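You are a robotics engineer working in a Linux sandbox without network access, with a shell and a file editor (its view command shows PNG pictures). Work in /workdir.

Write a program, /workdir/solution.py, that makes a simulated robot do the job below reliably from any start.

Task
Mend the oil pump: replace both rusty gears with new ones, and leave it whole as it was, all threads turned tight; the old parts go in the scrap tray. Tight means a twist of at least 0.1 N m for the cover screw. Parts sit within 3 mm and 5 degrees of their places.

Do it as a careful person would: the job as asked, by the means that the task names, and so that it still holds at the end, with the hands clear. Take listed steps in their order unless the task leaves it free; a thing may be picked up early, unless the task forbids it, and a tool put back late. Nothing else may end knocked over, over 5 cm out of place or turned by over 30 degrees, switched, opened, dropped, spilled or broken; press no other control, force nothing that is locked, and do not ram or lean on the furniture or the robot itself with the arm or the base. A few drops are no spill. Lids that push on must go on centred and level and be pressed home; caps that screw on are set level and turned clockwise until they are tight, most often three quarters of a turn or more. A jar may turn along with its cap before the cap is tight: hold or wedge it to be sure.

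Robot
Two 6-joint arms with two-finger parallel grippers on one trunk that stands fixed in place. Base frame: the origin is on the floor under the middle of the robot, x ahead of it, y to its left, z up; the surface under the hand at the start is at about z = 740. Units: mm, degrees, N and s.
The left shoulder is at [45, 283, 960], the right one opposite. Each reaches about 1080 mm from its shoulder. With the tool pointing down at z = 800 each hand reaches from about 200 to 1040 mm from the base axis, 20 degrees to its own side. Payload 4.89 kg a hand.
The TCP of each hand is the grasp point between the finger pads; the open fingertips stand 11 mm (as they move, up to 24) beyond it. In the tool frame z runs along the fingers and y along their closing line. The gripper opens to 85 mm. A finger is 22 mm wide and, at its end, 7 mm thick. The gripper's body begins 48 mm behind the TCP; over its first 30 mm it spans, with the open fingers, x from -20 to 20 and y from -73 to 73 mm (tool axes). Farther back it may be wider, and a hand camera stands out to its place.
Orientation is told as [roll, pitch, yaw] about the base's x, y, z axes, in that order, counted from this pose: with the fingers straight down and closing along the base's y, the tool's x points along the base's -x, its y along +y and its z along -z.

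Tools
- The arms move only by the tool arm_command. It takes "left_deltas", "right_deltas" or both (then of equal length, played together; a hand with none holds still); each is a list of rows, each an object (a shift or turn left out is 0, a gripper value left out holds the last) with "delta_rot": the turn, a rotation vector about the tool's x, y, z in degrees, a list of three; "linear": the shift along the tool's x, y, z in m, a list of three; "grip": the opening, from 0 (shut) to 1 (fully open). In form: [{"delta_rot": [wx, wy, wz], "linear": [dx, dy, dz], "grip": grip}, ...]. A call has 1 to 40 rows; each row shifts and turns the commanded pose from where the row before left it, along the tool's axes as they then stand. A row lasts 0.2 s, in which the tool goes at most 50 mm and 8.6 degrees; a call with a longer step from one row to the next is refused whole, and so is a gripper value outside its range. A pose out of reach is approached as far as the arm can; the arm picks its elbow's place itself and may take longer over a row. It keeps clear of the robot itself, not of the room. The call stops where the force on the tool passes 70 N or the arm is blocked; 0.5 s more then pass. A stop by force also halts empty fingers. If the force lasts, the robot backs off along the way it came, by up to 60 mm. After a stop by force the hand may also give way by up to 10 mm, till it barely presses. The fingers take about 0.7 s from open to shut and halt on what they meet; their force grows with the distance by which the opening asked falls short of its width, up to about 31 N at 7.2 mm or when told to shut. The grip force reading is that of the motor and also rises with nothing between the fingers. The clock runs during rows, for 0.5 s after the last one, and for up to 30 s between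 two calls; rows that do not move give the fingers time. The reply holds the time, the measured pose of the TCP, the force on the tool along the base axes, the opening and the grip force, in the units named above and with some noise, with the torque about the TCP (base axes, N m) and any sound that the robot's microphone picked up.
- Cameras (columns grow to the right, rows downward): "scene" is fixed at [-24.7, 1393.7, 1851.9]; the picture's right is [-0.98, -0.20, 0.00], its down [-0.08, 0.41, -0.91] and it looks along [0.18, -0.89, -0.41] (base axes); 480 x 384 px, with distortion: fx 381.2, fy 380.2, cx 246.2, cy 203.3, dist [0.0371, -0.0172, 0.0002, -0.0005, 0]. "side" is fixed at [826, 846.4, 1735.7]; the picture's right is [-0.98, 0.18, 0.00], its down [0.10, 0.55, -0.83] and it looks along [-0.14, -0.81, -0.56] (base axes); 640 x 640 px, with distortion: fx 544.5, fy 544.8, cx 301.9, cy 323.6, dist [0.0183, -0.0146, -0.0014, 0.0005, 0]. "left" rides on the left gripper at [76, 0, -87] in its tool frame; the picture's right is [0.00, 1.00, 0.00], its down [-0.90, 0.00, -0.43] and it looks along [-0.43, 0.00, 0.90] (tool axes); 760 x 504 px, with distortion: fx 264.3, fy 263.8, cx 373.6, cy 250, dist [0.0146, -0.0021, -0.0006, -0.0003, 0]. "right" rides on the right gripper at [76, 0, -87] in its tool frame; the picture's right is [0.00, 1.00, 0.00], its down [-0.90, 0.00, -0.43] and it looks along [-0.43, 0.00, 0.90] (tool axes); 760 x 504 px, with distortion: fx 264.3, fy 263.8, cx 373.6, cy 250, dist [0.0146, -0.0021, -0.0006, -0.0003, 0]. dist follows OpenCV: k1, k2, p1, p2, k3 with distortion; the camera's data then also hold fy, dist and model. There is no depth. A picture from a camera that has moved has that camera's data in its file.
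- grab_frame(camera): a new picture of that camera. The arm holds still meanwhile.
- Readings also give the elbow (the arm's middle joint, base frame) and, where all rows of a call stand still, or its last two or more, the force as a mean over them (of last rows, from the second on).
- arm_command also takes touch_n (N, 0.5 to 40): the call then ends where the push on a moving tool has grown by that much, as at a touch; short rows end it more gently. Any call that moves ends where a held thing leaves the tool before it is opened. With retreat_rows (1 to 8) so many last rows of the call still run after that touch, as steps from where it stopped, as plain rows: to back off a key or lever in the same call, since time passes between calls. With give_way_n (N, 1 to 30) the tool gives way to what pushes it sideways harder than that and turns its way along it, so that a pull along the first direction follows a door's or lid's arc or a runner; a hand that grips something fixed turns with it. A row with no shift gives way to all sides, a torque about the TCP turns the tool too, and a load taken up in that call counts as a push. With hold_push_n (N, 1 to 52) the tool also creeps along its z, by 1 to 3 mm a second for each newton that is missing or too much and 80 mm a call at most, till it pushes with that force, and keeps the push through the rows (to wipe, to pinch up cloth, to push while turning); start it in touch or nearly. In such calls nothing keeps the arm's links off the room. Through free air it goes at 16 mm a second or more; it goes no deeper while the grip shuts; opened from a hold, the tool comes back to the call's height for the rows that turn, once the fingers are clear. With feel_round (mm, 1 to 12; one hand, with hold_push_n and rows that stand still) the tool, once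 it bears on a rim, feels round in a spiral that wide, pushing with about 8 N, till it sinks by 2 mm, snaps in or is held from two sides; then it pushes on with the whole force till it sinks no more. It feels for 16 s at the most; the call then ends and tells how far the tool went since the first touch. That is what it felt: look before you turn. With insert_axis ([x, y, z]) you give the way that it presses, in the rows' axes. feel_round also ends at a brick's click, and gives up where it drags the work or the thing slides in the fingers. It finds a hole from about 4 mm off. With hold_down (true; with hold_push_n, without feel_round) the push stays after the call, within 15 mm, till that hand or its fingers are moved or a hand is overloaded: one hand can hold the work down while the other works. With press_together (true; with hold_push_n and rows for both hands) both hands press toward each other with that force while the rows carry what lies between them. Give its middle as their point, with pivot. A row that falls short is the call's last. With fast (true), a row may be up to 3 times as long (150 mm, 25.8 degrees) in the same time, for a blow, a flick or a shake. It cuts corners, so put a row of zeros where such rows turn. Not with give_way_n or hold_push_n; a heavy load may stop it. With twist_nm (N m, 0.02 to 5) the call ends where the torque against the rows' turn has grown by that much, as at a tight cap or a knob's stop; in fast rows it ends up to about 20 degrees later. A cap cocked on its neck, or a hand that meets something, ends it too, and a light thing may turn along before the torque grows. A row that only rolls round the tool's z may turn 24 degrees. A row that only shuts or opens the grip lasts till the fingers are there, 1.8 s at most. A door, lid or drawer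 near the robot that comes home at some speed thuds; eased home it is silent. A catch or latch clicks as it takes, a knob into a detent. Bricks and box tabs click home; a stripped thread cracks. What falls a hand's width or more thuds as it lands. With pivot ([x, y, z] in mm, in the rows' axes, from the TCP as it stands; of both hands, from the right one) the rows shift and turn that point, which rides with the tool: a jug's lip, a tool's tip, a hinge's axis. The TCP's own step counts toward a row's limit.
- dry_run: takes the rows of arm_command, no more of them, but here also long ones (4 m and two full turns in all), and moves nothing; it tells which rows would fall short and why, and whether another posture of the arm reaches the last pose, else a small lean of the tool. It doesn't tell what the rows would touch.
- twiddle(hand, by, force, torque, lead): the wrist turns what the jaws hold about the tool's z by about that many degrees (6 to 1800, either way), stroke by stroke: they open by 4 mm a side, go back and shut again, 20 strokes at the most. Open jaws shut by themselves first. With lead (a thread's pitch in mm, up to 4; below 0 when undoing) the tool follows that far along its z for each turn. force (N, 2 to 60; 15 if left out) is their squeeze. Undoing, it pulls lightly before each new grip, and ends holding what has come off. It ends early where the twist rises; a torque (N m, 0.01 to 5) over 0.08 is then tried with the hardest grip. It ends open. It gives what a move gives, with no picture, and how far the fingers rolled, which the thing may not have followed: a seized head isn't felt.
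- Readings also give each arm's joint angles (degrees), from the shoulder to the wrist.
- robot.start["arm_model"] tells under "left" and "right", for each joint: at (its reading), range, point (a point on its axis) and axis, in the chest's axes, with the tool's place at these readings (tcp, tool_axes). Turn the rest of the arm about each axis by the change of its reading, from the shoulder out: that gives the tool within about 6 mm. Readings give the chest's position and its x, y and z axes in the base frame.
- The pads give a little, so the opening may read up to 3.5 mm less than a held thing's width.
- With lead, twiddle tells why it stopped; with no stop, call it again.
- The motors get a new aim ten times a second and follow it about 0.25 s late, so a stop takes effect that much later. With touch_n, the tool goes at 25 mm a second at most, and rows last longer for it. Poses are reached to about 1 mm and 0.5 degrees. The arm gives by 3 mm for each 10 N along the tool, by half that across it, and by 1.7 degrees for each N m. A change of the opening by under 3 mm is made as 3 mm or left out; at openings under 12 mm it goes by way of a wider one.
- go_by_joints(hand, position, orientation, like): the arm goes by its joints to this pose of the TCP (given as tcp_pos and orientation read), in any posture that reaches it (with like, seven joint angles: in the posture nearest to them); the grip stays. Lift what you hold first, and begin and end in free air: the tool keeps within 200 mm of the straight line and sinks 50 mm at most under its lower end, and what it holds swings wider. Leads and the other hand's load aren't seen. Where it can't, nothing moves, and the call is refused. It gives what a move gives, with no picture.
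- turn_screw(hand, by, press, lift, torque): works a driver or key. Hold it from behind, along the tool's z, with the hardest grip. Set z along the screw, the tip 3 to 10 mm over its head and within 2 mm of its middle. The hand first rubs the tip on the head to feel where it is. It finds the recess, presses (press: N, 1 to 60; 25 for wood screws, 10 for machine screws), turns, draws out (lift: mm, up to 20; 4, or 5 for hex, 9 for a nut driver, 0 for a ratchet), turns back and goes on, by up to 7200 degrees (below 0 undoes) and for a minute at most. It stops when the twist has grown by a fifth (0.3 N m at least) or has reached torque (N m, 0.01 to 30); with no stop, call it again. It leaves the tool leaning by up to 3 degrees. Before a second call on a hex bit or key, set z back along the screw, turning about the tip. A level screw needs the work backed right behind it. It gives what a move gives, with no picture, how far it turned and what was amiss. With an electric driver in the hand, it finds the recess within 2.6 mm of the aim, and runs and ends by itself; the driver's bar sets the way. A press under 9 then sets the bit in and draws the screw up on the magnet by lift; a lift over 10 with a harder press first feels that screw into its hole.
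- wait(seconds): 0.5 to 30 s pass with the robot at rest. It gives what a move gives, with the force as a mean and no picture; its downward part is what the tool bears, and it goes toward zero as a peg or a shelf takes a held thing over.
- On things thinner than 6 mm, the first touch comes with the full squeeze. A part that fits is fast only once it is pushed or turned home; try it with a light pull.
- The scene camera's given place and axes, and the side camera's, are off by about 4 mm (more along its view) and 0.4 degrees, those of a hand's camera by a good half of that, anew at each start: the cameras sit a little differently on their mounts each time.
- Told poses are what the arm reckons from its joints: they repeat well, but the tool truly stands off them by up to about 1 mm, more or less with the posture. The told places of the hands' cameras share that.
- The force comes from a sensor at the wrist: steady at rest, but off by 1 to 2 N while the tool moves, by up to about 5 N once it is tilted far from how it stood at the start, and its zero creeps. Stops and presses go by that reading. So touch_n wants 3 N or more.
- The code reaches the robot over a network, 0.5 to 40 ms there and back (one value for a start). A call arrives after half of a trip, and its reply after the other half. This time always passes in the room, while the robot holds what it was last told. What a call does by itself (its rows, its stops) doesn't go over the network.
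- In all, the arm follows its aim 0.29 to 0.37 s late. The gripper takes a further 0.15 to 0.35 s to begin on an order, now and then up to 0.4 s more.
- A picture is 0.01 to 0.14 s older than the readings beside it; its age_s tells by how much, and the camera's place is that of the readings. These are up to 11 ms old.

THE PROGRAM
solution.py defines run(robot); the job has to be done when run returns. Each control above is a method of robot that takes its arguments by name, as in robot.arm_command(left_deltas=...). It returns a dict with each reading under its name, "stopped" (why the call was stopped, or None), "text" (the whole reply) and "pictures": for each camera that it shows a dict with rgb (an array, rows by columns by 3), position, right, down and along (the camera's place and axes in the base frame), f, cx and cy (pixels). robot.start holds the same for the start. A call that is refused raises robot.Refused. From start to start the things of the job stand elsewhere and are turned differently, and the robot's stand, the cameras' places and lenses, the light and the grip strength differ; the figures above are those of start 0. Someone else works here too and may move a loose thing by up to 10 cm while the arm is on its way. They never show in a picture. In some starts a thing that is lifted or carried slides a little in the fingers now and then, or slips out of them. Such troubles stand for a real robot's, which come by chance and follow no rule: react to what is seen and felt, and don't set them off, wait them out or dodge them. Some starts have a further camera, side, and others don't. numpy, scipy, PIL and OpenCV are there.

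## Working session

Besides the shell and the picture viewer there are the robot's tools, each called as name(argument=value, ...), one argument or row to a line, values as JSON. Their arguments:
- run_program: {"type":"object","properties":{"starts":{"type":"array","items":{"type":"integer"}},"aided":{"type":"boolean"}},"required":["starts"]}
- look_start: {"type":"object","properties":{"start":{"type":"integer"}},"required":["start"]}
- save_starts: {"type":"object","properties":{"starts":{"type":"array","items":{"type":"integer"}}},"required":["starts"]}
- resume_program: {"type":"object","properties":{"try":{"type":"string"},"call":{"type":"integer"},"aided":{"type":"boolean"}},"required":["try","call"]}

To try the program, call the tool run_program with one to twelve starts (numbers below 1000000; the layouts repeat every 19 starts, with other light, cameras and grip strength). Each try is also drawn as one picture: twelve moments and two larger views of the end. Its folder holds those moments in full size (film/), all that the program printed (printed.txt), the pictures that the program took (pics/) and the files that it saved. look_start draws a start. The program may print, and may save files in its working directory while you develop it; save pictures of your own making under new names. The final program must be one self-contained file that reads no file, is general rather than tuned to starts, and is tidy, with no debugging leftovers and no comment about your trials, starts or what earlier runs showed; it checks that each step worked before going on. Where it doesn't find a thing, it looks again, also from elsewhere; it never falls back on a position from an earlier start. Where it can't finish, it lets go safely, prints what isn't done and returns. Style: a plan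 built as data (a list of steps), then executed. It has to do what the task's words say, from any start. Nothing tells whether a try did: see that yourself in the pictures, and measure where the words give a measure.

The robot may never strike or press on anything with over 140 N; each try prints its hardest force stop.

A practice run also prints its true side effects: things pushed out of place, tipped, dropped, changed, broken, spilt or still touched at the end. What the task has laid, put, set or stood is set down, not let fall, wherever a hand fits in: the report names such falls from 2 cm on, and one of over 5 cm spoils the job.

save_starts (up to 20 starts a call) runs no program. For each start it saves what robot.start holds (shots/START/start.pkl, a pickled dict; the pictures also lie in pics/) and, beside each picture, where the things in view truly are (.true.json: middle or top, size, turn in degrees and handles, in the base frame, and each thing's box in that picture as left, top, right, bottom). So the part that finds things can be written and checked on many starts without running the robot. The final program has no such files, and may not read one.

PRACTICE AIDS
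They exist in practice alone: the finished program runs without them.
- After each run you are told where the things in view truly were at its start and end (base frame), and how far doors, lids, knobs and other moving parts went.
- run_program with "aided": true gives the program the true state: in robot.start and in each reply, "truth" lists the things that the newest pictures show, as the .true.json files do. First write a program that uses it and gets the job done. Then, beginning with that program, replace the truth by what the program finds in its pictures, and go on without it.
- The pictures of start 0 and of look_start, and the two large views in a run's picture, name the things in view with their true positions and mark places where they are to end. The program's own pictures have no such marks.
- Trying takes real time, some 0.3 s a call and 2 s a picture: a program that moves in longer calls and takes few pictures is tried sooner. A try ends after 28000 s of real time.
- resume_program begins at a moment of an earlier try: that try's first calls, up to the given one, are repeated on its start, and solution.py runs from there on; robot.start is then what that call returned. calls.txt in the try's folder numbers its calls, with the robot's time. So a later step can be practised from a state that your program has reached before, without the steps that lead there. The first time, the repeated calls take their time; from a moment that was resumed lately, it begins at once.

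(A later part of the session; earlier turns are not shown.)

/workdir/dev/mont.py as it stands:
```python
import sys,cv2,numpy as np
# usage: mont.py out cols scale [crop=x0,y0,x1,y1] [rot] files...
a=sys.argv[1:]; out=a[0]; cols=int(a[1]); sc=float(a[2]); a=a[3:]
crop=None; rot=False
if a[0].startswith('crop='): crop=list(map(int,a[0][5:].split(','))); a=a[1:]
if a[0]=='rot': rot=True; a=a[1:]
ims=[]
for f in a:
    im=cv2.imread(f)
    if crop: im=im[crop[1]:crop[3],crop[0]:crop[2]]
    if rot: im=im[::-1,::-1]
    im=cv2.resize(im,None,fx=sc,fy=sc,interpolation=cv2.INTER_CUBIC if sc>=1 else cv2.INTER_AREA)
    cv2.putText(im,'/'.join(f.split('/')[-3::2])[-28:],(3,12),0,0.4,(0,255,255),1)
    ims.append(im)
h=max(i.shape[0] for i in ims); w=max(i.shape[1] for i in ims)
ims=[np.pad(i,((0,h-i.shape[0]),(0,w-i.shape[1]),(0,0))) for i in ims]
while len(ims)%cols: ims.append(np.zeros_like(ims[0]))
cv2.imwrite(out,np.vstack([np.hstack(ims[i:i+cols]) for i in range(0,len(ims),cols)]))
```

```bash
cd /workdir && cat src/c_job.py
```

```text
# -------------------------------------------------------- the state of the job

CREEP, SLOW = .03, .25      # paces, as shares of the arm's full speed
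CAMERA = np.array([76., 0., -87.])
LOOKOUTS = [(740., 20.), (680., 200.), (820., 100.)]
BENCH_SPOTS = [(-110., -45., 0.), (130., -45., 0.), (-330., -45., 0.), (0., -110., 0.), (-220., -110., 0.)]
DRIVER, COVER, OLD_GEAR, NEW_GEAR = "the screwdriver", "the cover", "a rusty gear", "a new gear"


class Hold:
    """How a part lies in the left hand: its origin and axes in the tool's frame."""

    def __init__(self, arm, place, axes):
        self.offset, self.axes = arm.axes.T @ (place - arm.place), arm.axes.T @ axes

    def shift(self, pose):
        """The part was seen at this pose in its own former frame."""
        self.offset, self.axes = self.offset + self.axes @ pose[0], self.axes @ turn(pose[1] * UP)

    def tool(self, place, axes):
        """The TCP pose that puts the part's frame at place, with these axes."""
        tool_axes = axes @ self.axes.T
        return place - tool_axes @ self.offset, tool_axes

    def level(self, place, angle):
        return self.tool(place, turn(angle * UP))


class Job:
    def __init__(self, robot):
        self.robot, self.arms = robot, Arms(robot)
        self.left, self.right = self.arms.left, self.arms.right
        self.mount, self.white = np.zeros(6), np.full(3, 170.)
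        self.pump = self.tray = self.cover = self.driver_home = None
        self.hold = self.driver_way = self.tip = None
        self.screws = []

    def look(self, hold=None):
        """A picture from the left hand; given a hold, in the held part's own frame."""
        picture = dict(self.robot.grab_frame(camera="left")["pictures"]["left"])
        place, axes = self.left.place, self.left.axes
        if hold is not None:
            into, origin = (axes @ hold.axes).T, place + axes @ hold.offset
            picture.update({name: into @ picture[name] for name in ("right", "down", "along")},
                           position=into @ (picture["position"] - origin))
            place, axes = into @ (place - origin), into @ axes
        return View(picture, place, axes, self.left.width, self.mount, self.white)

    def travel(self, place, axes, height=CLEAR, opening=None):
        """Take the left hand up, across and down to a pose, and let it come to rest."""
        arm = self.left
        waypoints = [(arm.over(arm.place, arm.axes, height), arm.axes)] if arm.place[2] < height - 3. else []
        waypoints += [(arm.over(place, axes, height), axes)] if place[2] < height - 3. else []
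        arm.move(*waypoints, (place, axes), None, opening=opening)

    def look_at(self, spot, height=260., yaw=None):
        offset = CAMERA + height * np.array([-.14, 0., 1.])
        axes = self.left.lean_to_reach(at(spot, TABLE), offset, self.pump[1] + 90. if yaw is None else yaw)
        self.travel(at(spot, TABLE) - axes @ offset, axes)
        return self.look()

    def approach(self, place, axes):
        """Go down to a pose among the parts, ready to stop at a touch."""
        if self.left.push((place, axes, SLOW / 2), None, touch_n=8.):
            raise Trouble("something is in the hand's way")

    def lower(self, place, axes, force=4.):
        """Creep toward a pose until something is touched; gives whether it was."""
        self.left.tare()
        return bool(self.left.push((place, axes, CREEP), touch_n=force))

    def set_down(self, place, axes, opening, rise):
        """Lower the load till it rests on what is under this pose, let go and rise."""
        self.approach(place + 12. * UP, axes)
        if not self.lower(place - 10. * UP, axes):
            raise Trouble(f"{self.left.load} found nothing to rest on")
        self.left.open(opening)
        self.left.move((self.left.over(place, axes, place[2] + rise), axes, 2 * SLOW), None)

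    def seek(self, name, finder, least, height, hover, last_seen=None):
        """The pose of a part, from close above it. The hand stays there."""
        def sightings():
            if last_seen is not None:
                yield last_seen
            for yaw in (self.pump[1] + 90., self.pump[1] + 135.):
                for spot in place_of(self.pump, BENCH_SPOTS):
                    score, pose = finder(self.look_at(spot, yaw=yaw), at(spot, height), 220.)
                    if score > .8 * least:
                        yield pose

        for pose in sightings():
            for _ in range(4):
                hover(pose)
                score, seen = finder(self.look(), at(pose[0], height), 110.)
                if score < least:
                    break
                if apart(seen[0], pose[0]) < 8. and abs(wrap(seen[1] - pose[1])) < 40.:
                    return seen
                pose = seen
        raise Trouble(f"{name} was not found")

    def free_spot(self, size):
        """A bare place on the bench for a thing of this size, near the pump and within easy reach."""
        step = 4.
        grid = level_grid(at(self.pump[0], TABLE), 340., step)
        own = (grid - self.pump[0]) @ turn(self.pump[1] * UP)
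        allowed = (own[..., 1] < 30.) & (own[..., 0] < 120.) & (np.linalg.norm(grid - self.left.shoulder, axis=-1) < 880.)
        free = np.zeros_like(allowed)
        for spot in place_of(self.pump, BENCH_SPOTS):
            free |= allowed & free_ground(self.look_at(spot), grid, step, size, self.pump[1])
            room = np.minimum(step * ndimage.distance_transform_edt(free), 20.)
            if room.max() >= 12.:
                break
        if not free.any():
            raise Trouble("there is no room on the bench")
        merit = np.where(free, room - .03 * np.linalg.norm(own, axis=-1), -np.inf)
        return grid[np.unravel_index(merit.argmax(), merit.shape)]


# ------------------------------------------------------------------ the pump

def find_the_pump(job):
    """Find the pump, then circle over it to measure both it and the camera's place on the hand."""
    for spot in LOOKOUTS:
        view = job.look_at(spot, 380., -45.)
        score, pump = find_pump(view, at(spot, SCREW_TOP - 3.), 250.)
        if score > .35:
            break
    else:
        raise Trouble("the pump was not found")
    job.white = np.median(view.sample(view.rgb, place_of(pump, level_grid(ORIGIN, 14., 2.))), (0, 1))
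    view.balance(job.white)
    views, centre, offset = [view], at(pump[0], SCREW_TOP), np.array([0., 0., 60.])
    for yaw in pump[1] + np.array([270., 180., 90., 0.]):
        axes = job.left.lean_to_reach(centre, offset, yaw)
        job.travel(centre - axes @ offset, axes, height=0.)
        views.append(job.look())
    mount, pump, scatter = calibrate(views, pump)
    if scatter > .6:
        raise Trouble("the pump's screws were not seen well")
    job.mount, job.pump, job.screws = mount, pump, place_of(pump, SCREWS)


# ----------------------------------------------------------- the screwdriver

# Place and axes of the screwdriver, tip down, where the hands pass it to each other.
STATION = np.array([635., 5., 975.]), turn(-145. * UP) @ turn([-12., -33., 0.]) @ axes_from(heading(-90.), -UP)


def right_hand_at_shaft(back=0.):
    place, axes = STATION
    return place + axes @ [23., 13. + back, 0.], axes_from(-axes[:, 1], axes[:, 0])


def left_hand_at_handle(way):
    place, axes = STATION
    if way == "along":
        return place + axes @ [DRIVER_GRIP + 2., 0., 0.], axes_from(axes[:, 0], axes[:, 2])
    axes = axes @ DRIVER_DROOP.T
    return place + axes @ [DRIVER_GRIP, 0., 12.], axes_from(-axes[:, 2], axes[:, 0])


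def lying(driver):
    return driver[0] - DRIVER_SAG * UP, turn(driver[1] * UP) @ DRIVER_DROOP


def right_hand_aside(job):
    if np.linalg.norm(job.right.place - STATION[0]) < 120.:
        job.right.move(right_hand_at_shaft(70.), (place_of(job.pump, [280., 120., 200.]), attitude(-20.)))


def pick_up_driver(job):
    def grasp(pose):
        return job.left.grasp(at(place_of(pose, [DRIVER_GRIP, 0., 0.]), TABLE + 2.), pose[1] + 180.)

    def hover(pose):
        place, axes = grasp(pose)
        job.travel(place + 85. * UP, axes, opening=55.)

    driver = job.seek(DRIVER, find_driver, .6, TABLE + DRIVER_AXIS, hover, job.driver_home)
    place, axes = grasp(driver)
    job.left.move((place + 55. * UP, axes))
    job.approach(place, axes)
    job.left.take(DRIVER, 30., 39.)
    job.driver_home = job.driver_home or driver
    job.driver_way, job.hold = "across", Hold(job.left, *lying(driver))
    job.left.move((place + 40. * UP, axes, SLOW), (at(place, CLEAR), axes), None)


def give_driver_to_right_hand(job):
    place, axes = STATION
    if job.driver_way == "along":
        tool_axes = left_hand_at_handle("along")[1]
        pose = place + DRIVER_TIP * axes[:, 0] - tool_axes @ job.tip, tool_axes
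    else:
        score, seen = find_driver(job.look(job.hold), ORIGIN, 25.)
        if score > .5:
            job.hold.shift((seen[0] * [1., 0., 0.], 0.))
        pose = job.hold.tool(place, axes)
    job.travel(*pose, height=CLEAR + 30.)
    job.right.move(right_hand_at_shaft(70.), (*right_hand_at_shaft(), SLOW), opening=40.)
    job.right.take(DRIVER, 3., 9.)
    job.left.open(55.)


def take_driver_from_right_hand(job, way):
    place, axes = left_hand_at_handle(way)
    if np.linalg.norm(job.right.place - right_hand_at_shaft()[0]) > 10.:
        job.travel(place - 70. * axes[:, 2], axes, height=CLEAR + 30., opening=55.)
        job.right.move(right_hand_at_shaft(70.), right_hand_at_shaft())
    job.left.move((place, axes))
    job.left.settle(place, axes)
    job.left.take(DRIVER, 30., 39.)
    job.driver_way, job.hold = way, Hold(job.left, *STATION)
    job.tip = np.array([0., 0., DRIVER_TIP - DRIVER_GRIP - 2.])
    job.right.open(40.)
    right_hand_aside(job)


def hold_driver(job, way):
    """Have the screwdriver in the left hand, held "across" or "along" its handle."""
    if DRIVER not in (job.left.load, job.right.load):
        pick_up_driver(job)
    if job.left.load == DRIVER and job.driver_way != way:
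        give_driver_to_right_hand(job)
    if job.left.load != DRIVER:
        take_driver_from_right_hand(job, way)
    if job.left.load != DRIVER:
        raise Trouble("the screwdriver was lost between the hands")


def free_left_hand(job):
    if job.left.load == DRIVER:
        give_driver_to_right_hand(job)
        job.left.move((job.left.place - 70. * job.left.axes[:, 2], job.left.axes))
        right_hand_aside(job)


def put_driver_back(job):
    hold_driver(job, "across")
    place, axes = job.hold.tool(*lying(job.driver_home))
    job.travel(place + 60. * UP, axes, height=CLEAR + 30.)
    job.set_down(place, axes, 55., 85.)
    score, seen = find_driver(job.look(), job.driver_home[0], 30.)
    if score < .5 or abs(wrap(seen[1] - job.driver_home[1])) > 20.:
        raise Trouble("the screwdriver does not lie in its place")


# ---------------------------------------------------------------- the screws

class Stroker:
    """Turns a screw stroke by stroke, anticlockwise for way 1. From where the bit sits in
    each stroke, it learns the screw's axis and the tip's place in the hand."""
    SWEEP, PRESS = 273., 2.2
    SEAT = SCREW_TOP - 2.8      # height of the tip in a screw that is home

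    def __init__(self, job, index, way):
        self.job, self.arm, self.way = job, job.left, way
        self.screw, self.tip, self.doubt = job.screws[index], job.tip, np.eye(4)
        axes = self.arm.lean_to_reach(at(self.screw, SCREW_TOP + 15.), self.tip, 0.)
        self.lean = yaw_and_lean(axes)[1]
        self.middle = self.arm.plane(self.screw - axes @ self.tip, axes)[1]
        self.first, self.height = -way * self.SWEEP / 2, SCREW_TOP + THREAD + 6.
        self.strokes, self.heights = 0, []

    @property
    def yaw(self):
        return wrap(yaw_and_lean(self.arm.axes)[0] - self.middle)

    @property
    def stalled(self):
        """Whether the last two strokes have left the screw at its height."""
        return len(self.heights) > 2 and abs(self.heights[-1] - self.heights[-3]) < .75

    def pose(self, height, yaw, pace=1.):
        return at(self.screw, height), attitude(self.middle + yaw, self.lean), pace

    def feel(self):
        axes = self.arm.axes
        seen = (self.arm.place + axes[:, 2] * self.tip[2] + .1 * self.arm.force)[:2]
        model = np.hstack([np.eye(2), -axes[:2, :2]])
        self.doubt += .01 * np.eye(4)
        gain = self.doubt @ model.T @ np.linalg.inv(model @ self.doubt @ model.T + .16 * np.eye(2))
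        change = gain @ (seen - model @ np.r_[self.screw[:2], self.tip[:2]])
        self.doubt -= gain @ model @ self.doubt
        self.screw[:2] += change[:2]
        self.tip[:2] += change[2:]
        self.height = self.arm.point(self.tip)[2]

    def follow(self, *waypoints):
        """Gives whether the screw resisted."""
        limit = .6 if self.way > 0 else .25
        stopped = self.arm.push(*waypoints, offset=self.tip, loaded=True, twist_nm=limit)
        self.feel()
        return bool(stopped) or -self.way * self.arm.twist > .8 * limit

    def come(self):
        """Set the tip on the screw."""
        point, axes, _ = self.pose(self.height, self.first)
        self.job.travel(point - axes @ self.tip, axes, height=CLEAR + 20.)
        if not self.job.lower(at(point, self.SEAT - 3.) - axes @ self.tip, axes, 3.):
            raise Trouble("the screwdriver's tip missed the screw")
        self.height = self.arm.point(self.tip)[2]

    def stroke(self):
        """Lift, turn back, press and turn; gives whether the screw resisted."""
        way, first, above, pressed = self.way, self.first, self.height + 6., self.height - self.PRESS
        pace = .4 if way < 0 and self.height < self.SEAT + 1.8 else 1.
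        self.strokes += 1
        if self.strokes > 15:
            raise Trouble("the screw turns without end")
        if self.follow(self.pose(above, self.yaw), None, self.pose(above, first), self.pose(self.height + 1., first),
                       self.pose(pressed, first, .1), self.pose(pressed, first + way * 47., pace)):
            return True
        pressed = self.height - self.PRESS
        if self.follow(self.pose(pressed, first + way * 54.), self.pose(pressed + way * .6, -first, pace)):
            return True
        self.heights.append(self.height)
        if len(self.heights) > 2 and abs(self.heights[-1] - self.heights[-2]) > 1.8:
            raise Trouble("the screwdriver shifted in the hand")
        return False

    def is_tight(self):
        """Turn on by small steps; whether the screw then stands a twist well over what is asked."""
        for _ in range(6):
            if self.arm.twist > .25:
                break
            self.follow(self.pose(self.height - self.PRESS, self.yaw - 6.))
        return self.arm.twist > .25

    def leave(self):
        yaw = self.yaw + 3. * (self.way < 0)
        self.arm.move(self.pose(self.height, yaw), None, self.pose(self.height + 8., yaw, SLOW),
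                      offset=self.tip, loaded=True)


def measure_tip(job):
    """Touch the cover's ridge with the tip for its length, and look at it there."""
    ridge = at(job.pump[0], PUMP_FACE + COVER_RIDGE)
    axes = job.left.lean_to_reach(ridge + 20. * UP, job.tip, job.pump[1] + 90.)
    job.travel(ridge + 12. * UP - axes @ job.tip, axes, height=CLEAR + 20.)
    if job.lower(ridge - 15. * UP - axes @ job.tip, axes, 3.):
        job.tip[2] += (job.left.point(job.tip)[2] - ridge[2]) / -job.left.axes[2, 2]
        job.left.move((ridge + 3. * UP, axes), None, offset=job.tip)
        score, point = find_tip(job.look(), job.left.point(job.tip), 10.)
        if score > .4:
            job.tip = job.left.axes.T @ (point - job.left.place)
            if np.linalg.norm(job.tip[:2]) < 6.:
                return
    free_left_hand(job)
    raise Trouble("the screwdriver does not sit straight in the hand")


def set_driver_on_screw(job, index, way):
    hold_driver(job, "along")
    measure_tip(job)
    stroker = Stroker(job, index, way)
    stroker.come()
    return stroker


def undo_screw(job, index):
    stroker = set_driver_on_screw(job, index, 1)
    while not stroker.stalled:
        if stroker.stroke():
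            raise Trouble("the screw is stuck")
    stroker.leave()
    if stroker.height < Stroker.SEAT + THREAD - 1.5:
        raise Trouble("the screw did not come out")


def start_screw(job, index):
    stroker = set_driver_on_screw(job, index, -1)
    for _ in range(3):
        if stroker.stroke():
            break
    stroker.leave()
    if stroker.stalled:
        raise Trouble("the screw did not take its thread")


def tighten_screw(job, index):
    stroker = set_driver_on_screw(job, index, -1)
    while not (stroker.stroke() and stroker.is_tight()):
        if stroker.stalled:
            raise Trouble("the screw does not go in")
    stroker.leave()
    if abs(stroker.height - Stroker.SEAT) > 1.5:
        raise Trouble("the screw is not home")


# ----------------------------------------------------------------- the cover

def cover_grasp(job, pose):
    return job.left.grasp(place_of(pose, [-2., 0., 1.5]), pose[1])


def lift_cover(job, pose):
    place, axes = cover_grasp(job, pose)
    job.travel(place + 30. * UP, axes, opening=50.)
    job.approach(place, axes)
    job.left.take(COVER, 21., 28.)
    job.hold = Hold(job.left, pose[0], turn(pose[1] * UP))
    if job.left.push((place + 12. * UP, axes, 1.5 * CREEP), touch_n=8.):
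        job.left.open(50.)
        raise Trouble("the cover is stuck", back_to="undo screw 1")
    job.left.move((place + 30. * UP, axes, SLOW), None)


def take_cover_off(job):
    free_left_hand(job)
    if job.left.load != COVER:
        job.cover = job.free_spot((112., 80.)) + COVER_PLATE * UP, job.pump[1]
        lift_cover(job, (job.pump[0] + COVER_PLATE * UP, job.pump[1]))
    place, axes = job.hold.level(*job.cover)
    job.travel(place + 60. * UP, axes)
    job.set_down(place, axes, 50., 75.)
    job.look()


def put_cover_on(job):
    def hover(pose):
        place, axes = cover_grasp(job, pose)
        job.travel(place + 75. * UP, axes, opening=50.)

    if job.left.load != COVER:
        job.cover = job.seek(COVER, find_cover, .4, TABLE + COVER_PLATE, hover, job.cover)
        lift_cover(job, job.cover)
    view = job.look(job.hold)
    job.hold.shift(fit_outline(view, view.grey, COVER_OUTLINE, (ORIGIN, 0.))[0])
    place, axes = job.hold.level(job.pump[0] + COVER_PLATE * UP, job.pump[1])
    job.travel(place + 25. * UP, axes)
    job.left.settle(place + 25. * UP, axes)
    job.look()
    job.lower(place - 6. * UP, axes, 6.)
    if job.left.place[2] > place[2] + 2.:
        raise Trouble("the cover did not go on")
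    job.left.open(50.)
    job.left.move((place + 45. * UP, axes), None)
    job.look()


# ----------------------------------------------------------------- the gears

def find_the_tray(job):
    def finder(view, centre, radius):
        score, (place, angle) = find_tray(view, centre, radius)
        return score, (place, job.pump[1] + wrap(angle - job.pump[1], 180.))

    job.tray = job.seek("the scrap tray", finder, .5, TABLE + TRAY_RIM, lambda pose: job.look_at(pose[0], 300.), job.tray)


def scrap_gear(job, index):
    find_the_tray(job)
    if job.left.load != OLD_GEAR:
        face = place_of(job.pump, BORES[index])
        place, axes = job.left.grasp(face + 1.5 * UP, job.pump[1] + 180.)
        job.travel(place + 35. * UP, axes, opening=26.)
        job.look()
        job.approach(place, axes)
        job.left.take(OLD_GEAR, 9., 14.)
        job.hold = Hold(job.left, face - GEAR_FACE * UP, turn(job.pump[1] * UP))
        job.left.move((place + 25. * UP, axes, .1), (at(place, CLEAR), axes), None)
    foot = at(place_of(job.tray, [22., 36. if index else -36., 0.]), TABLE + TRAY_FLOOR + 3.)
    place, axes = job.hold.tool(foot, turn(job.tray[1] * UP) @ turn([0., -30., 0.]))
    job.travel(place + 60. * UP, axes)
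    job.look()
    job.set_down(place, axes, 40., 90.)
    job.look()


def pick_up_new_gear(job):
    def grasp(pose):
        return job.left.grasp(pose[0] + 1.5 * UP, bearing(pose[0] - job.left.shoulder) + 212., 30.)

    def hover(pose):
        place, axes = grasp(pose)
        job.travel(place + 50. * UP, axes, opening=40.)

    gear = job.seek(NEW_GEAR, lambda *where: find_new_gear(*where, job.pump), .5, TABLE + GEAR_FACE, hover)
    place, axes = grasp(gear)
    job.approach(place, axes)
    score, seen = find_new_gear(job.look(), gear[0], 6., job.pump)
    job.left.take(NEW_GEAR, 9., 14.)
    job.hold = Hold(job.left, gear[0], turn(gear[1] * UP))
    job.left.move((place + 50. * UP, axes, SLOW), None)


def fit_gear(job, index):
    if job.left.load != NEW_GEAR:
        pick_up_new_gear(job)
    view = job.look(job.hold)
    job.hold.shift(fit_outline(view, view.steel, GEAR_OUTLINE, (ORIGIN, 0.))[0])
    yaw = bearing(-job.hold.axes.T[:, 0])
    angle = job.pump[1] + index * GEAR_PITCH / 2
    angle += GEAR_PITCH * np.round((job.pump[1] - 10. - yaw - angle) / GEAR_PITCH)
    face = place_of(job.pump, BORES[index])
    place, axes = job.hold.level(face, angle)
    job.travel(place + 55. * UP, axes)
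    job.approach(place + 28. * UP, axes)
    view = job.look()
    holes = place_of(job.pump, SCREWS[:2])
    seen = [dark_spot(view, hole, 3., 4.) for hole in holes]
    errors = [spot - hole for spot, hole in zip(seen, holes) if spot is not None]
    if errors:
        face = face + np.mean(errors, 0)
    for x, y, twist in [(0, 0, 0), (1.2, 0, 0), (-1.2, 0, 0), (0, 1.2, 0), (0, -1.2, 0), (0, 0, 7), (0, 0, -7)]:
        place, axes = job.hold.level(place_of((face, job.pump[1]), [x, y, 0.]), angle + twist)
        job.left.move((place + 25. * UP, axes), loaded=True)
        job.left.settle(place + 25. * UP, axes)
        if not job.lower(place + 13. * UP, axes, 3.):
            break
    else:
        raise Trouble("the gear did not go in")
    job.lower(place - 6. * UP, axes, 8.)
    job.left.open(26.)
    job.left.move((place + 50. * UP, axes), None)
    job.look()


def draw_back(job):
    arm = job.left
    arm.move((arm.over(arm.place, arm.axes, CLEAR + 100.), arm.axes))


# ------------------------------------------------------------------ the plan

PLAN = [
    ("find the pump", find_the_pump),
    ("take up the screwdriver", hold_driver, "along"),
    *[(f"undo screw {i + 1}", undo_screw, i) for i in range(3)],
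    ("take the cover off", take_cover_off),
    *[(f"scrap rusty gear {i + 1}", scrap_gear, i) for i in range(2)],
    *[(f"fit new gear {i + 1}", fit_gear, i) for i in range(2)],
    ("put the cover on", put_cover_on),
    *[(f"start screw {i + 1}", start_screw, i) for i in range(3)],
    *[(f"tighten screw {i + 1}", tighten_screw, i) for i in range(3)],
    ("put the screwdriver back", put_driver_back),
    ("draw the hands back", draw_back),
]
TRIES = 4


def back_off(job):
    """After a trouble, get the hands away from each other and the left one above the parts."""
    left, right = job.left, job.right
    if np.linalg.norm(right.place - STATION[0]) < 120.:
        if left.load == DRIVER:
            right.open(40.)
        else:
            left.move((left.place - 70. * left.axes[:, 2], left.axes, SLOW), opening=55.)
        right_hand_aside(job)
    left.push((left.over(left.place, left.axes, CLEAR + 20.), left.axes, SLOW), None, loaded=True)
    job.look()


def do_step(job, what, action, *arguments):
    """Gives the trouble that ended the step, if any."""
    try:
        action(job, *arguments)
    except (Trouble, job.robot.Refused) as trouble:
        print(f"{what}: {trouble}")
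        return trouble
    return None


def run(robot):
    job, names = Job(robot), [step[0] for step in PLAN]
    number, tries = 0, [0] * len(PLAN)
    while number < len(PLAN):
        trouble = do_step(job, *PLAN[number])
        if trouble is None:
            number += 1
            continue
        do_step(job, "back off", back_off)
        tries[number] += 1
        if tries[number] == TRIES:
            print("Not done:", ", ".join(names[number:]))
            return
        number = names.index(getattr(trouble, "back_to", None) or names[number])
    print("The pump is mended.")
```

```bash
cd /workdir && cat dev/x1.py && cat dev/build.py && cat dev/lib.py && cat dev/show.py && ls runs dev
```

```text
_FROM=''
def g(job):
    p,R=job.left.place,job.left.axes
    t=min([t for t in job.arms.reading['truth'] if t['name']=='new gear'],key=lambda t:np.linalg.norm(t['centre']-p)); return '%s in %s y%.0f t%s'%(np.array(t['centre']),np.round(R.T@(t['centre']-p),1),t['yaw'],t['tilt'])
def trial(job,index,mode,dx,dy,tw=0.):
    yaw = bearing(-job.hold.axes.T[:, 0]); angle = job.pump[1] + index * GEAR_PITCH / 2
    angle += GEAR_PITCH * np.round((job.pump[1] - 10. - yaw - angle) / GEAR_PITCH)
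    place, axes = job.hold.level(place_of(job.pump, BORES[index]+[dx,dy,0]), angle+tw)
    if job.left.place[2]>860 or apart(job.left.place,place)>15: job.travel(place + 55. * UP, axes)
    job.left.move((place + 25. * UP, axes,SLOW),None, loaded=True); t0=job.arms.reading['t']
    if mode=='push': job.lower(place + 13. * UP, axes, 12.); txt=''
    else:
        job.lower(place + 17. * UP, axes, 3.)
        job.left.send([{}]*3,hold_push_n=10.,feel_round=4.,insert_axis=(job.left.axes.T@-UP).tolist())
        txt=[l[:150] for l in job.arms.reading['text'].split('\n') if 'feel' in l or 'felt' in l or 'spiral' in l]
    print(index,mode,dx,dy,tw,'up %.1f'%(job.left.place[2]-place[2]),'%.0fs'%(job.arms.reading['t']-t0),np.round(job.left.force),g(job),*txt)
    job.left.move((job.left.place+(place[2]+27-job.left.place[2])*UP,job.left.axes,.1),loaded=True)
    return place,axes
def exp(job):
    pick_up_new_gear(job)
    for a in [('push',0,0),('push',1.5,0),('push',-1.5,0),('push',0,1.5),('push',0,-1.5),('push',2.5,0),('push',0,2.5),('feel',2.5,0),('feel',0,2.5),('feel',-2.5,-2.5),('feel',0,0)]:
        place,axes=trial(job,0,*a)
    job.left.move((place+25*UP,axes)); job.lower(place-5*UP,axes,12.); job.left.open(26.); job.left.move((place+50*UP,axes))
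    pick_up_new_gear(job)
    for a in [('push',0,0),('push',1.5,0),('push',0,-1.5),('push',0,0,7.),('push',0,0,-7.),('feel',0,0,12.),('feel',2.5,0),('feel',0,2.5),('feel',0,0,18.)]:
        trial(job,1,*a)
PLAN[:]=[('exp',exp)]
"""build.py [final] | [from RUN STEP] [to STEP]"""
import sys,glob
src='\n'.join(open(f).read().rstrip('\n')+'\n\n' for f in sorted(glob.glob('/workdir/src/[a-z]_*.py'))).rstrip('\n')+'\n'
a=sys.argv[1:]
if a!=['final']:
    first,state,frm,to=0,'','',''
    if 'from' in a:
        i=a.index('from'); run,frm=a[i+1],a[i+2]
        for l in open(f'/workdir/runs/{run}/states.txt'):
            n,w,s=l.rstrip('\n').split('\t')
            if w==frm or n==frm: first,state,frm=int(n),s,(w if w!='back off' else ''); break
        print('resume',run,'call',first)
    if 'to' in a: to=a[a.index('to')+1]
    watch=[w for w in ['find_pump','calibrate','find_driver','find_tray','find_cover','find_tip','find_new_gear','fit_outline','find_lying_gear'] if '\ndef '+w+'(' in src]
    src+=f'\n_FIRST,_STATE,_FROM,_TO,_WATCH={first!r},{state!r},{frm!r},{to!r},{watch!r}\n'+open('/workdir/dev/hook.py').read()
if 'exp' in a: src+='\n'+open(a[a.index('exp')+1]).read()
open('/workdir/solution.py','w').write(src)
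compile(src,'solution.py','exec')

import ast,builtins,symtable
g={}; exec(src,g)
def walk(t):
    for x in t.get_symbols():
        if x.is_global() and x.is_referenced() and x.get_name() not in g and not hasattr(builtins,x.get_name()) and x.get_name()!='_spy': print('UNDEFINED',x.get_name(),'in',t.get_name())
        if t.get_type()=='function' and x.is_local() and x.is_assigned() and not x.is_referenced() and x.get_name()[0]!='_' and not any(x.get_name() in [y.get_name() for y in c.get_symbols()] for c in t.get_children()): print('unused',x.get_name(),'in',t.get_name())
    for c in t.get_children(): walk(c)
walk(symtable.symtable(src,'s','exec'))
T=ast.parse(src); attrs={n.attr for n in ast.walk(T) if isinstance(n,ast.Attribute) and isinstance(n.ctx,ast.Store)}|{n.name for n in ast.walk(T) if isinstance(n,ast.FunctionDef)}|set(dir(g['Arm']))|set(dir(g['Stroker']))
for n in ast.walk(T):
    if isinstance(n,ast.Attribute) and n.attr not in attrs and ast.unparse(n.value).split('.')[-1] in ('job','self','left','right','arm','stroker','hold','view'): print('ATTR?',ast.unparse(n),n.lineno)
names=[n.id for n in ast.walk(T) if isinstance(n,ast.Name) and isinstance(n.ctx,ast.Load)]+[n.attr for n in ast.walk(T) if isinstance(n,ast.Attribute)]
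for n in ast.walk(T):
    if isinstance(n,ast.FunctionDef) and n.name not in names and n.name[0]!='_' and n.name not in('run','note'): print('never used',n.name)
for k in g:
    if k.isupper() and k not in names: print('never used',k)
import sys,glob,json,time,types,pickle
import numpy as np, cv2
sys.path.insert(0,'/workdir/dev')
import vis
np.set_printoptions(precision=2,suppress=True,linewidth=200)
S=types.ModuleType('S')
exec(''.join(open(f).read() for f in sorted(glob.glob('/workdir/src/[a-z]_*.py'))),S.__dict__)
CR=np.array([0,1,0.]); 
def tool_of(c):
    M=np.column_stack([c['right'],c['down'],c['along']])
    a=np.radians(25.5); Mt=np.array([[0,-np.cos(a),-np.sin(a)],[1,0,0],[0,-np.sin(a),np.cos(a)]])
    R=M@Mt.T; return c['position']-R@[75.7,0,-87.5],R
def view(f,opening=85,mount=np.zeros(6),white=np.array([170.,170,170])):
    c=vis.load(f); p,R=tool_of(c); return S.View(c,p,R,opening,mount,white)
import log as LOG
def state(run,step=None):
    import base64
    ls=[l.rstrip('\n').split('\t') for l in open(f'/workdir/runs/{run}/states.txt')]
    l=[x for x in ls if x[1]==step][0] if step else ls[-1]
    return pickle.loads(base64.b64decode(l[2]))
def rview(run,n,st=None):
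    st=st or state(run); f,last,d=LOG.pics(run)[n]
    return S.View(vis.load(f),np.array(last['left_tcp_pos']),LOG.axes(last),last['left_width'],st['mount'],st['white'])
"""show.py cols scale [crop=..] RUN:n RUN:n ... -> /tmp/m.png ; n may be a function name"""
import sys,subprocess; sys.path.insert(0,'/workdir/dev')
import log
a=sys.argv[1:]; fs=[]
for x in a[2:]:
    if ':' in x:
        r,ns=x.split(':'); P=log.pics(r)
        for n in ns.split(','):
            fs+=[P[int(n)][0]] if n.isdigit() else [v[0] for k,v in P.items() if v[2]['where'][-2].startswith(n)]
    else: fs.append(x)
subprocess.run(['rm','-f','/tmp/m.png']); subprocess.run(['python3','/workdir/dev/mont.py','/tmp/m.png',a[0],a[1]]+fs)
dev:
base.py
build.py
e1.py
e10.py
e11.py
e12.py
e13.py
e14.py
e15.py
e2.py
e3.py
e4.py
e5.py
e6.py
e7.py
e8.py
e9.py
feel.py
gear.py
h.py
hook.py
kin.py
lib.py
log.py
mont.py
s1.py
show.py
vis.py
x1.py

runs:
002_start0
003_start0
004_start0
005_start0
006_start0
007_start0
008_start0
009_start0
010_start0
011_start0
012_start0
013_start0
014_start0
015_start0
016_start0
017_start19
017_start20
017_start21
017_start25
017_start33
017_start36
018_start38
018_start52
018_start55
019_start38
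019_start44
019_start55
020_start38
020_start44
020_start55
022_start100
022_start101
022_start102
022_start103
022_start104
022_start105
022_start106
022_start107
022_start108
022_start109
022_start110
022_start112
023_start102
```

```bash
cd /workdir && python3 dev/build.py from 022_start112 208 exp dev/x1.py; cat dev/hook.py; cat dev/log.py
```

```text
resume 022_start112 call 208
UNDEFINED i in top
unused tooth in gear_shape
unused score in find
unused reach in calibrate
unused heads in misses
unused score in pick_up_new_gear
unused seen in pick_up_new_gear
never used GEAR_TEETH
never used GEAR_STUB

# ---- development harness
import json as _json, pickle as _pickle, time as _time, base64 as _b64, traceback as _tb, sys as _sys
np.set_printoptions(precision=2, suppress=True, linewidth=200)
class _Spy:
    def __init__(s, robot):
        s._r, s.start, s.Refused, s.n, s.log, s.step = robot, robot.start, robot.Refused, _FIRST, open('log.jsonl', 'w'), ''
    def __getattr__(s, name):
        f = getattr(s._r, name)
        def call(**kw):
            s.n += 1
            r = f(**kw)
            fr = _sys._getframe(1); chain = []
            while fr and fr.f_code.co_name not in ('do_step', '_do', 'run'):
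                chain.append('%s:%d' % (fr.f_code.co_name, fr.f_lineno)); fr = fr.f_back
            d = {k: v for k, v in r.items() if k not in ('pictures', 'text', 'truth') and not k.startswith('chest')}
            d['truth'] = [(t['name'], t['centre'], t['yaw'], t['tilt']) for t in r.get('truth', []) if 'centre' in t and 'yaw' in t and any(w in t['name'] for w in ('gear', 'cover', 'driver', 'tray', 'block'))]
            d.update(n=s.n, call=name, step=s.step, where=chain[::-1], text=[l for l in r.get('text', '').split('\n') if not l.startswith(('left', 'right', 'chest', 't:'))])
            s.log.write(_json.dumps(d, default=lambda o: np.asarray(o).tolist()) + '\n'); s.log.flush()
            return r
        return call
def _state(job):
    d = {k: v for k, v in job.__dict__.items() if k not in ('robot', 'arms', 'left', 'right')}
    d = {k: (('Hold', v.__dict__) if isinstance(v, Hold) else v) for k, v in d.items()}
    d['_arms'] = [(a.taken, a.least) for a in (job.left, job.right)]
    return _b64.b64encode(_pickle.dumps(d)).decode()
_do = do_step
def do_step(job, what, *rest):
    job.robot.step = what; n0 = job.robot.n
    open('states.txt', 'a').write('%d\t%s\t%s\n' % (n0, what, _state(job)))
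    bad = _do(job, what, *rest)
    if bad: print('   at call %d t %.0f' % (job.robot.n, job.arms.reading['t'])); note('TROUBLE', what, str(bad))
    return bad
def note(*a):
    open('notes.txt', 'a').write('%d ' % _spy.n + ' '.join(('%.2f' % x if isinstance(x, float) else str(x)) for x in a) + '\n')
def _wrap(name):
    f = globals()[name]
    def g(*a, **k):
        r = f(*a, **k); note(name, *(r if isinstance(r, tuple) else (r,))); return r
    globals()[name] = g
for _n in _WATCH: _wrap(_n)
_feel = Stroker.feel
def _f(s):
    _feel(s); note('feel z', s.height, 'screw', s.screw[:2], 'tip', s.tip, 'F', s.arm.force, 'twist', s.arm.twist, 'w', s.arm.width, (s.job.arms.reading['stopped'] or '')[:30])
Stroker.feel = _f
_run, _init = run, Job.__init__
def _i(s, robot):
    _init(s, robot)
    if _STATE:
        for k, v in _pickle.loads(_b64.b64decode(_STATE)).items():
            if isinstance(v, tuple) and isinstance(v[0], str) and v[0] == 'Hold':
                h = Hold.__new__(Hold); h.__dict__.update(v[1]); v = h
            setattr(s, k, v)
        (s.left.taken, s.left.least), (s.right.taken, s.right.least) = s.__dict__.pop('_arms')
Job.__init__ = _i
def run(robot):
    global _spy
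    _spy = _Spy(robot); t0 = _time.time()
    names = [p[0] for p in PLAN]
    PLAN[:] = PLAN[:names.index(_TO) + 1 if _TO else None]
    def once(i):
        step = PLAN[i]
        def skip(job, *a): PLAN[i] = step
        return (step[0], skip)
    for i in range(names.index(_FROM) if _FROM else 0): PLAN[i] = once(i)
    try: _run(_spy)
    except Exception: _tb.print_exc(file=_sys.stdout)
    print('calls %d real %.0f s' % (_spy.n, _time.time() - t0))
"""log.py RUN [n0 n1] : compact call log with the true in-hand poses"""
import sys,json,numpy as np
from scipy.spatial.transform import Rotation as Rot
np.set_printoptions(precision=1,suppress=True,linewidth=250)
def load(run): return [json.loads(l) for l in open(f'/workdir/runs/{run}/log.jsonl')]
def axes(d,h='left'): return Rot.from_euler('xyz',d[h+'_orientation'],degrees=True).as_matrix()@np.diag([-1.,1,-1])
def short(n): return {'stubby screwdriver':'drv','pump cover':'cov','cover screw':'scr','rusty gear':'old','new gear':'new'}.get(n,n)
if __name__=='__main__':
    L=load(sys.argv[1]); a=[int(x) for x in sys.argv[2:4]] or [0,9999]; last=None
    notes={}
    try:
        for l in open(f'/workdir/runs/{sys.argv[1]}/notes.txt'):
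            if l[0].isdigit(): k=int(l.split()[0]); notes.setdefault(k,[]).append(l.rstrip().split(' ',1)[1].replace('np.float64','').replace('array','').replace('  ',' '))
    except FileNotFoundError: pass
    for d in L:
        if 'left_tcp_pos' in d: last=d
        if not a[0]<=d['n']<=a[1]: continue
        w='>'.join(x.split(':')[0] for x in d['where'][-5:] if x.split(':')[0] not in ('send','push','move'))
        if 'left_tcp_pos' in d:
            p,R=np.array(d['left_tcp_pos']),axes(d)
            near=[f"{short(t[0])}{R.T@(t[1]-p)}y{t[2]:.0f}t{t[3]}" for t in d['truth'] if np.linalg.norm(t[1]-p)<60 and t[0]!='cover screw']
            print(d['n'],'%.0f'%d['t'],w[-34:],p,np.round(d['left_orientation']).astype(int),'F',np.array(d['left_ft_force']),'w',d['left_width'],d['right_width'],*near,(d.get('stopped') or '')[:90],*[t for t in d['text'] if any(k in t for k in ('leant','sound','heard','thud','click'))])
        else: print(d['n'],'   pic',w[-30:])
        for x in notes.get(d['n'],[]): print('      #',x)
def pics(run):
    import glob
    fs=[f for f in sorted(glob.glob(f'/workdir/runs/{run}/pics/*.png'),key=lambda f:int(f.split('/')[-1].split('_')[0])) if not f.split('/')[-1].startswith('000')]
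    L=load(run); out=[]; last=None
    g=[]
    for d in L:
        if 'left_tcp_pos' in d: last=d
        if d['call']=='grab_frame': g.append((d,last))
    fs=fs[-len(g):]
    return {d['n']:(f,last,d) for f,(d,last) in zip(fs,g)}
```

resume_program(
  try="022_start112",
  call=208,
  aided=true,
)

```text
start 112: the program ran to its end; ended at 716 s after 138 calls; force stops 0; side effects: pump driver is still touched; picture: runs/024_start112/film.png
truly, at the start (base frame, mm): new gear middle [756.0, 63.0, 768.0], turned 125.0 degrees; new gear middle [829.0, 136.0, 768.0], turned -124.0 degrees; pump cover middle [867.0, 33.0, 810.0], turned -135.0 degrees; cover screw middle [839.0, 4.0, 800.0], turned -135.0 degrees; scrap tray top [684.0, -20.0, 744.0], turned -142.0 degrees
truly, at the end (base frame, mm): new gear middle [858.0, 24.0, 802.0], turned -87.0 degrees; new gear middle [881.0, 46.0, 784.0], turned -101.0 degrees; pump cover middle [867.0, 232.0, 752.0], turned -135.0 degrees; cover screw middle [878.0, 277.0, 750.0], turned -47.0 degrees; cover screw middle [911.0, 244.0, 750.0], turned -45.0 degrees; cover screw middle [838.0, 203.0, 750.0], turned 128.0 degrees; rusty gear middle [654.0, 22.0, 762.0], turned 146.0 degrees; rusty gear middle [713.0, -46.0, 761.0], turned -57.0 degrees; scrap tray top [684.0, -20.0, 744.0], turned -142.0 degrees; stubby screwdriver middle [778.0, -256.0, 984.0], turned 153.0 degrees; screw block middle [945.0, 196.0, 747.0], turned -133.0 degrees; gear block middle [1041.0, 136.0, 755.0], turned -141.0 degrees; precombustion cup middle [1081.0, 404.0, 749.0], turned -75.0 degrees; precombustion cup middle [1136.0, 443.0, 749.0], turned -155.0 degrees; scrap tray middle [684.0, -20.0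, 755.0], turned -142.0 degrees; precombustion cup middle [1172.0, 495.0, 749.0], turned -100.0 degrees
0 push 0 0 0.0 up 12.5 2s [2. 0. 0.] [880.  46. 797.] in [-16.8  -0.3  37.9] y-99 t1
0 push 1.5 0 0.0 up 13.1 2s [-0.  1.  0.] [880.  46. 797.] in [-17.1  -0.7  38.4] y-99 t2
0 push -1.5 0 0.0 up 13.6 2s [-0. -0.  0.] [881.  46. 798.] in [-17.5  -0.   37.6] y-99 t0
0 push 0 1.5 0.0 up 20.0 3s [0. 1. 2.] [881.  45. 804.] in [-18.   -0.3  37.8] y-99 t0
0 push 0 -1.5 0.0 up 12.7 3s [-0. -0.  1.] [880.  46. 797.] in [-17.4  -0.   37.8] y-99 t1
0 push 2.5 0 0.0 up 20.5 3s [-0.  1.  2.] [879.  44. 804.] in [-18.1   0.2  38.3] y-100 t1
0 push 0 2.5 0.0 up 20.4 3s [-1.  2.  2.] [882.  45. 805.] in [-17.2  -0.1  37.5] y-100 t1
0 feel 2.5 0 0.0 up -1.1 9s [ 0. -0.  3.] [880.  46. 784.] in [-17.3  -0.4  36.9] y-95 t0
0 feel 0 2.5 0.0 up -1.4 7s [-1.  0.  2.] [881.  46. 784.] in [-16.8  -0.1  36.9] y-95 t0
0 feel -2.5 -2.5 0.0 up -1.5 7s [ 0. -0.  2.] [881.  46. 784.] in [-16.8  -0.1  36.7] y-93 t0
0 feel 0 0 0.0 up -1.4 10s [2. 0. 1.] [880.  46. 784.] in [-16.8  -0.1  37. ] y-92 t2
1 push 0 0 0.0 up 12.5 3s [ 1. -0.  0.] [859.  24. 797.] in [-16.3   0.   38.1] y171 t1
1 push 1.5 0 0.0 up 13.4 2s [0. 1. 1.] [858.  24. 797.] in [-16.   -0.5  39.4] y172 t3
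1 push 0 -1.5 0.0 up 19.2 3s [-0. -2.  2.] [860.  26. 804.] in [-13.5   0.3  39.3] y172 t9
1 push 0 0 7.0 up 19.1 3s [-0. -0.  2.] [861.  26. 804.] in [-13.    0.1  39.6] y180 t10
1 push 0 0 -7.0 up 18.9 3s [-2.  1. 11.] [861.  26. 804.] in [-12.9   0.1  39.5] y166 t11
1 feel 0 0 12.0 up 16.7 19s [-0. -0.  8.] [859.  28. 804.] in [-9.5 -0.5 38.9] y-158 t19
1 feel 2.5 0 0.0 up 14.5 19s [ 0. -0.  8.] [859.  23. 803.] in [-6.9  0.2 39.1] y-166 t26
1 feel 0 2.5 0.0 up 17.0 11s [3. 0. 1.] [858.  27. 804.] in [-9.9 -0.1 39. ] y-165 t17
exp: the left hand fell short
   at call 297 t 661
exp: a new gear slipped out of the left hand
   at call 300 t 664
exp: a new gear was not found
   at call 322 t 688
exp: a new gear was not found
   at call 344 t 715
Not done: exp
calls 346 real 528 s
```

```bash
cd /workdir && grep -h "out of reach" runs/022_start112/log.jsonl | python3 -c "
import sys,json
for l in sys.stdin:
    d=json.loads(l); print(d['n'],d['where'][-4:],d['left_tcp_pos'],d['left_orientation'],[t[:260] for t in d['text'] if 'reach' in t])
" | head; python3 dev/show.py 2 0.8 022_start109:12,14; python3 dev/log.py 022_start109 10 19 | cut -c1-220
```

```text
118 ['free_left_hand:822', 'move:240', 'push:236', 'send:220'] [684.4, 17.7, 1046.7] [-33.2, 11.3, -58.1] []
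119 ['back_off:1138', 'move:240', 'push:236', 'send:220'] [683.5, 19.5, 1049.2] [-33.2, 11.3, -58.1] []
271 ['travel:641', 'move:240', 'push:236', 'send:220'] [708.5, 21.0, 1032.8] [-29.0, 9.6, -57.6] []
274 ['travel:641', 'move:240', 'push:236', 'send:220'] [691.7, 21.2, 1045.1] [-31.7, 10.8, -57.7] []
277 ['travel:641', 'move:240', 'push:236', 'send:220'] [689.6, 20.7, 1046.9] [-32.5, 10.6, -57.8] []
280 ['travel:641', 'move:240', 'push:236', 'send:220'] [687.5, 20.7, 1048.5] [-32.5, 10.6, -57.8] []
10    pic find_the_pump>look
      # calibrate [-0.33 1.01 0.67 -0.04 -0.04 0. ] (([796.24, 32.61, 798. ]), (-135.1282501176511)) 0.12
11 18 look_at>travel [870.2 114.4 913.4] [  0   0 -45] F [-0.1  0.  -0.4] w 85.2 85.2 
12    pic er>seek>sightings>look_at>look
      # find_driver 0.68834245 (([793.85, 166.71, 757. ]), (20.0))
13 21 hover>travel [768.8 157.2 850.1] [   0    0 -160] F [0.2 0.  0.4] w 55.2 85.2 
14    pic river>pick_up_driver>seek>look
      # find_driver 0.6790497 (([793.25, 166.71, 757. ]), (20.0))
15 22 hold_driver>pick_up_driver [769.4 157.3 820.3] [   0    0 -160] F [0.6 0.3 0.3] w 55.2 85.2 
16 25 old_driver>pick_up_driver>approach [769.  158.5 765.6] [   0    0 -160] F [ 0.3  0.4 -0.1] w 55.2 85.2 drv[-17.3   0.7   9.6]y-162t0 
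17 28 hold_driver>pick_up_driver>take [769.  158.5 765.7] [   0    0 -160] F [-0.2  0.8  0. ] w 35.5 85.2 drv[-16.9  -0.2   9.7]y-160t0 
18 30 hold_driver>pick_up_driver [769.  158.4 892.1] [   0    0 -160] F [ 0.   0.5 -1.8] w 35.5 85.2 drv[-17.2   0.4   9.2]y-160t1 
19    pic give_driver_to_right_hand>look
      # find_driver 0.5929894 (([-2. , 1.8, 0. ]), (1.0))
```

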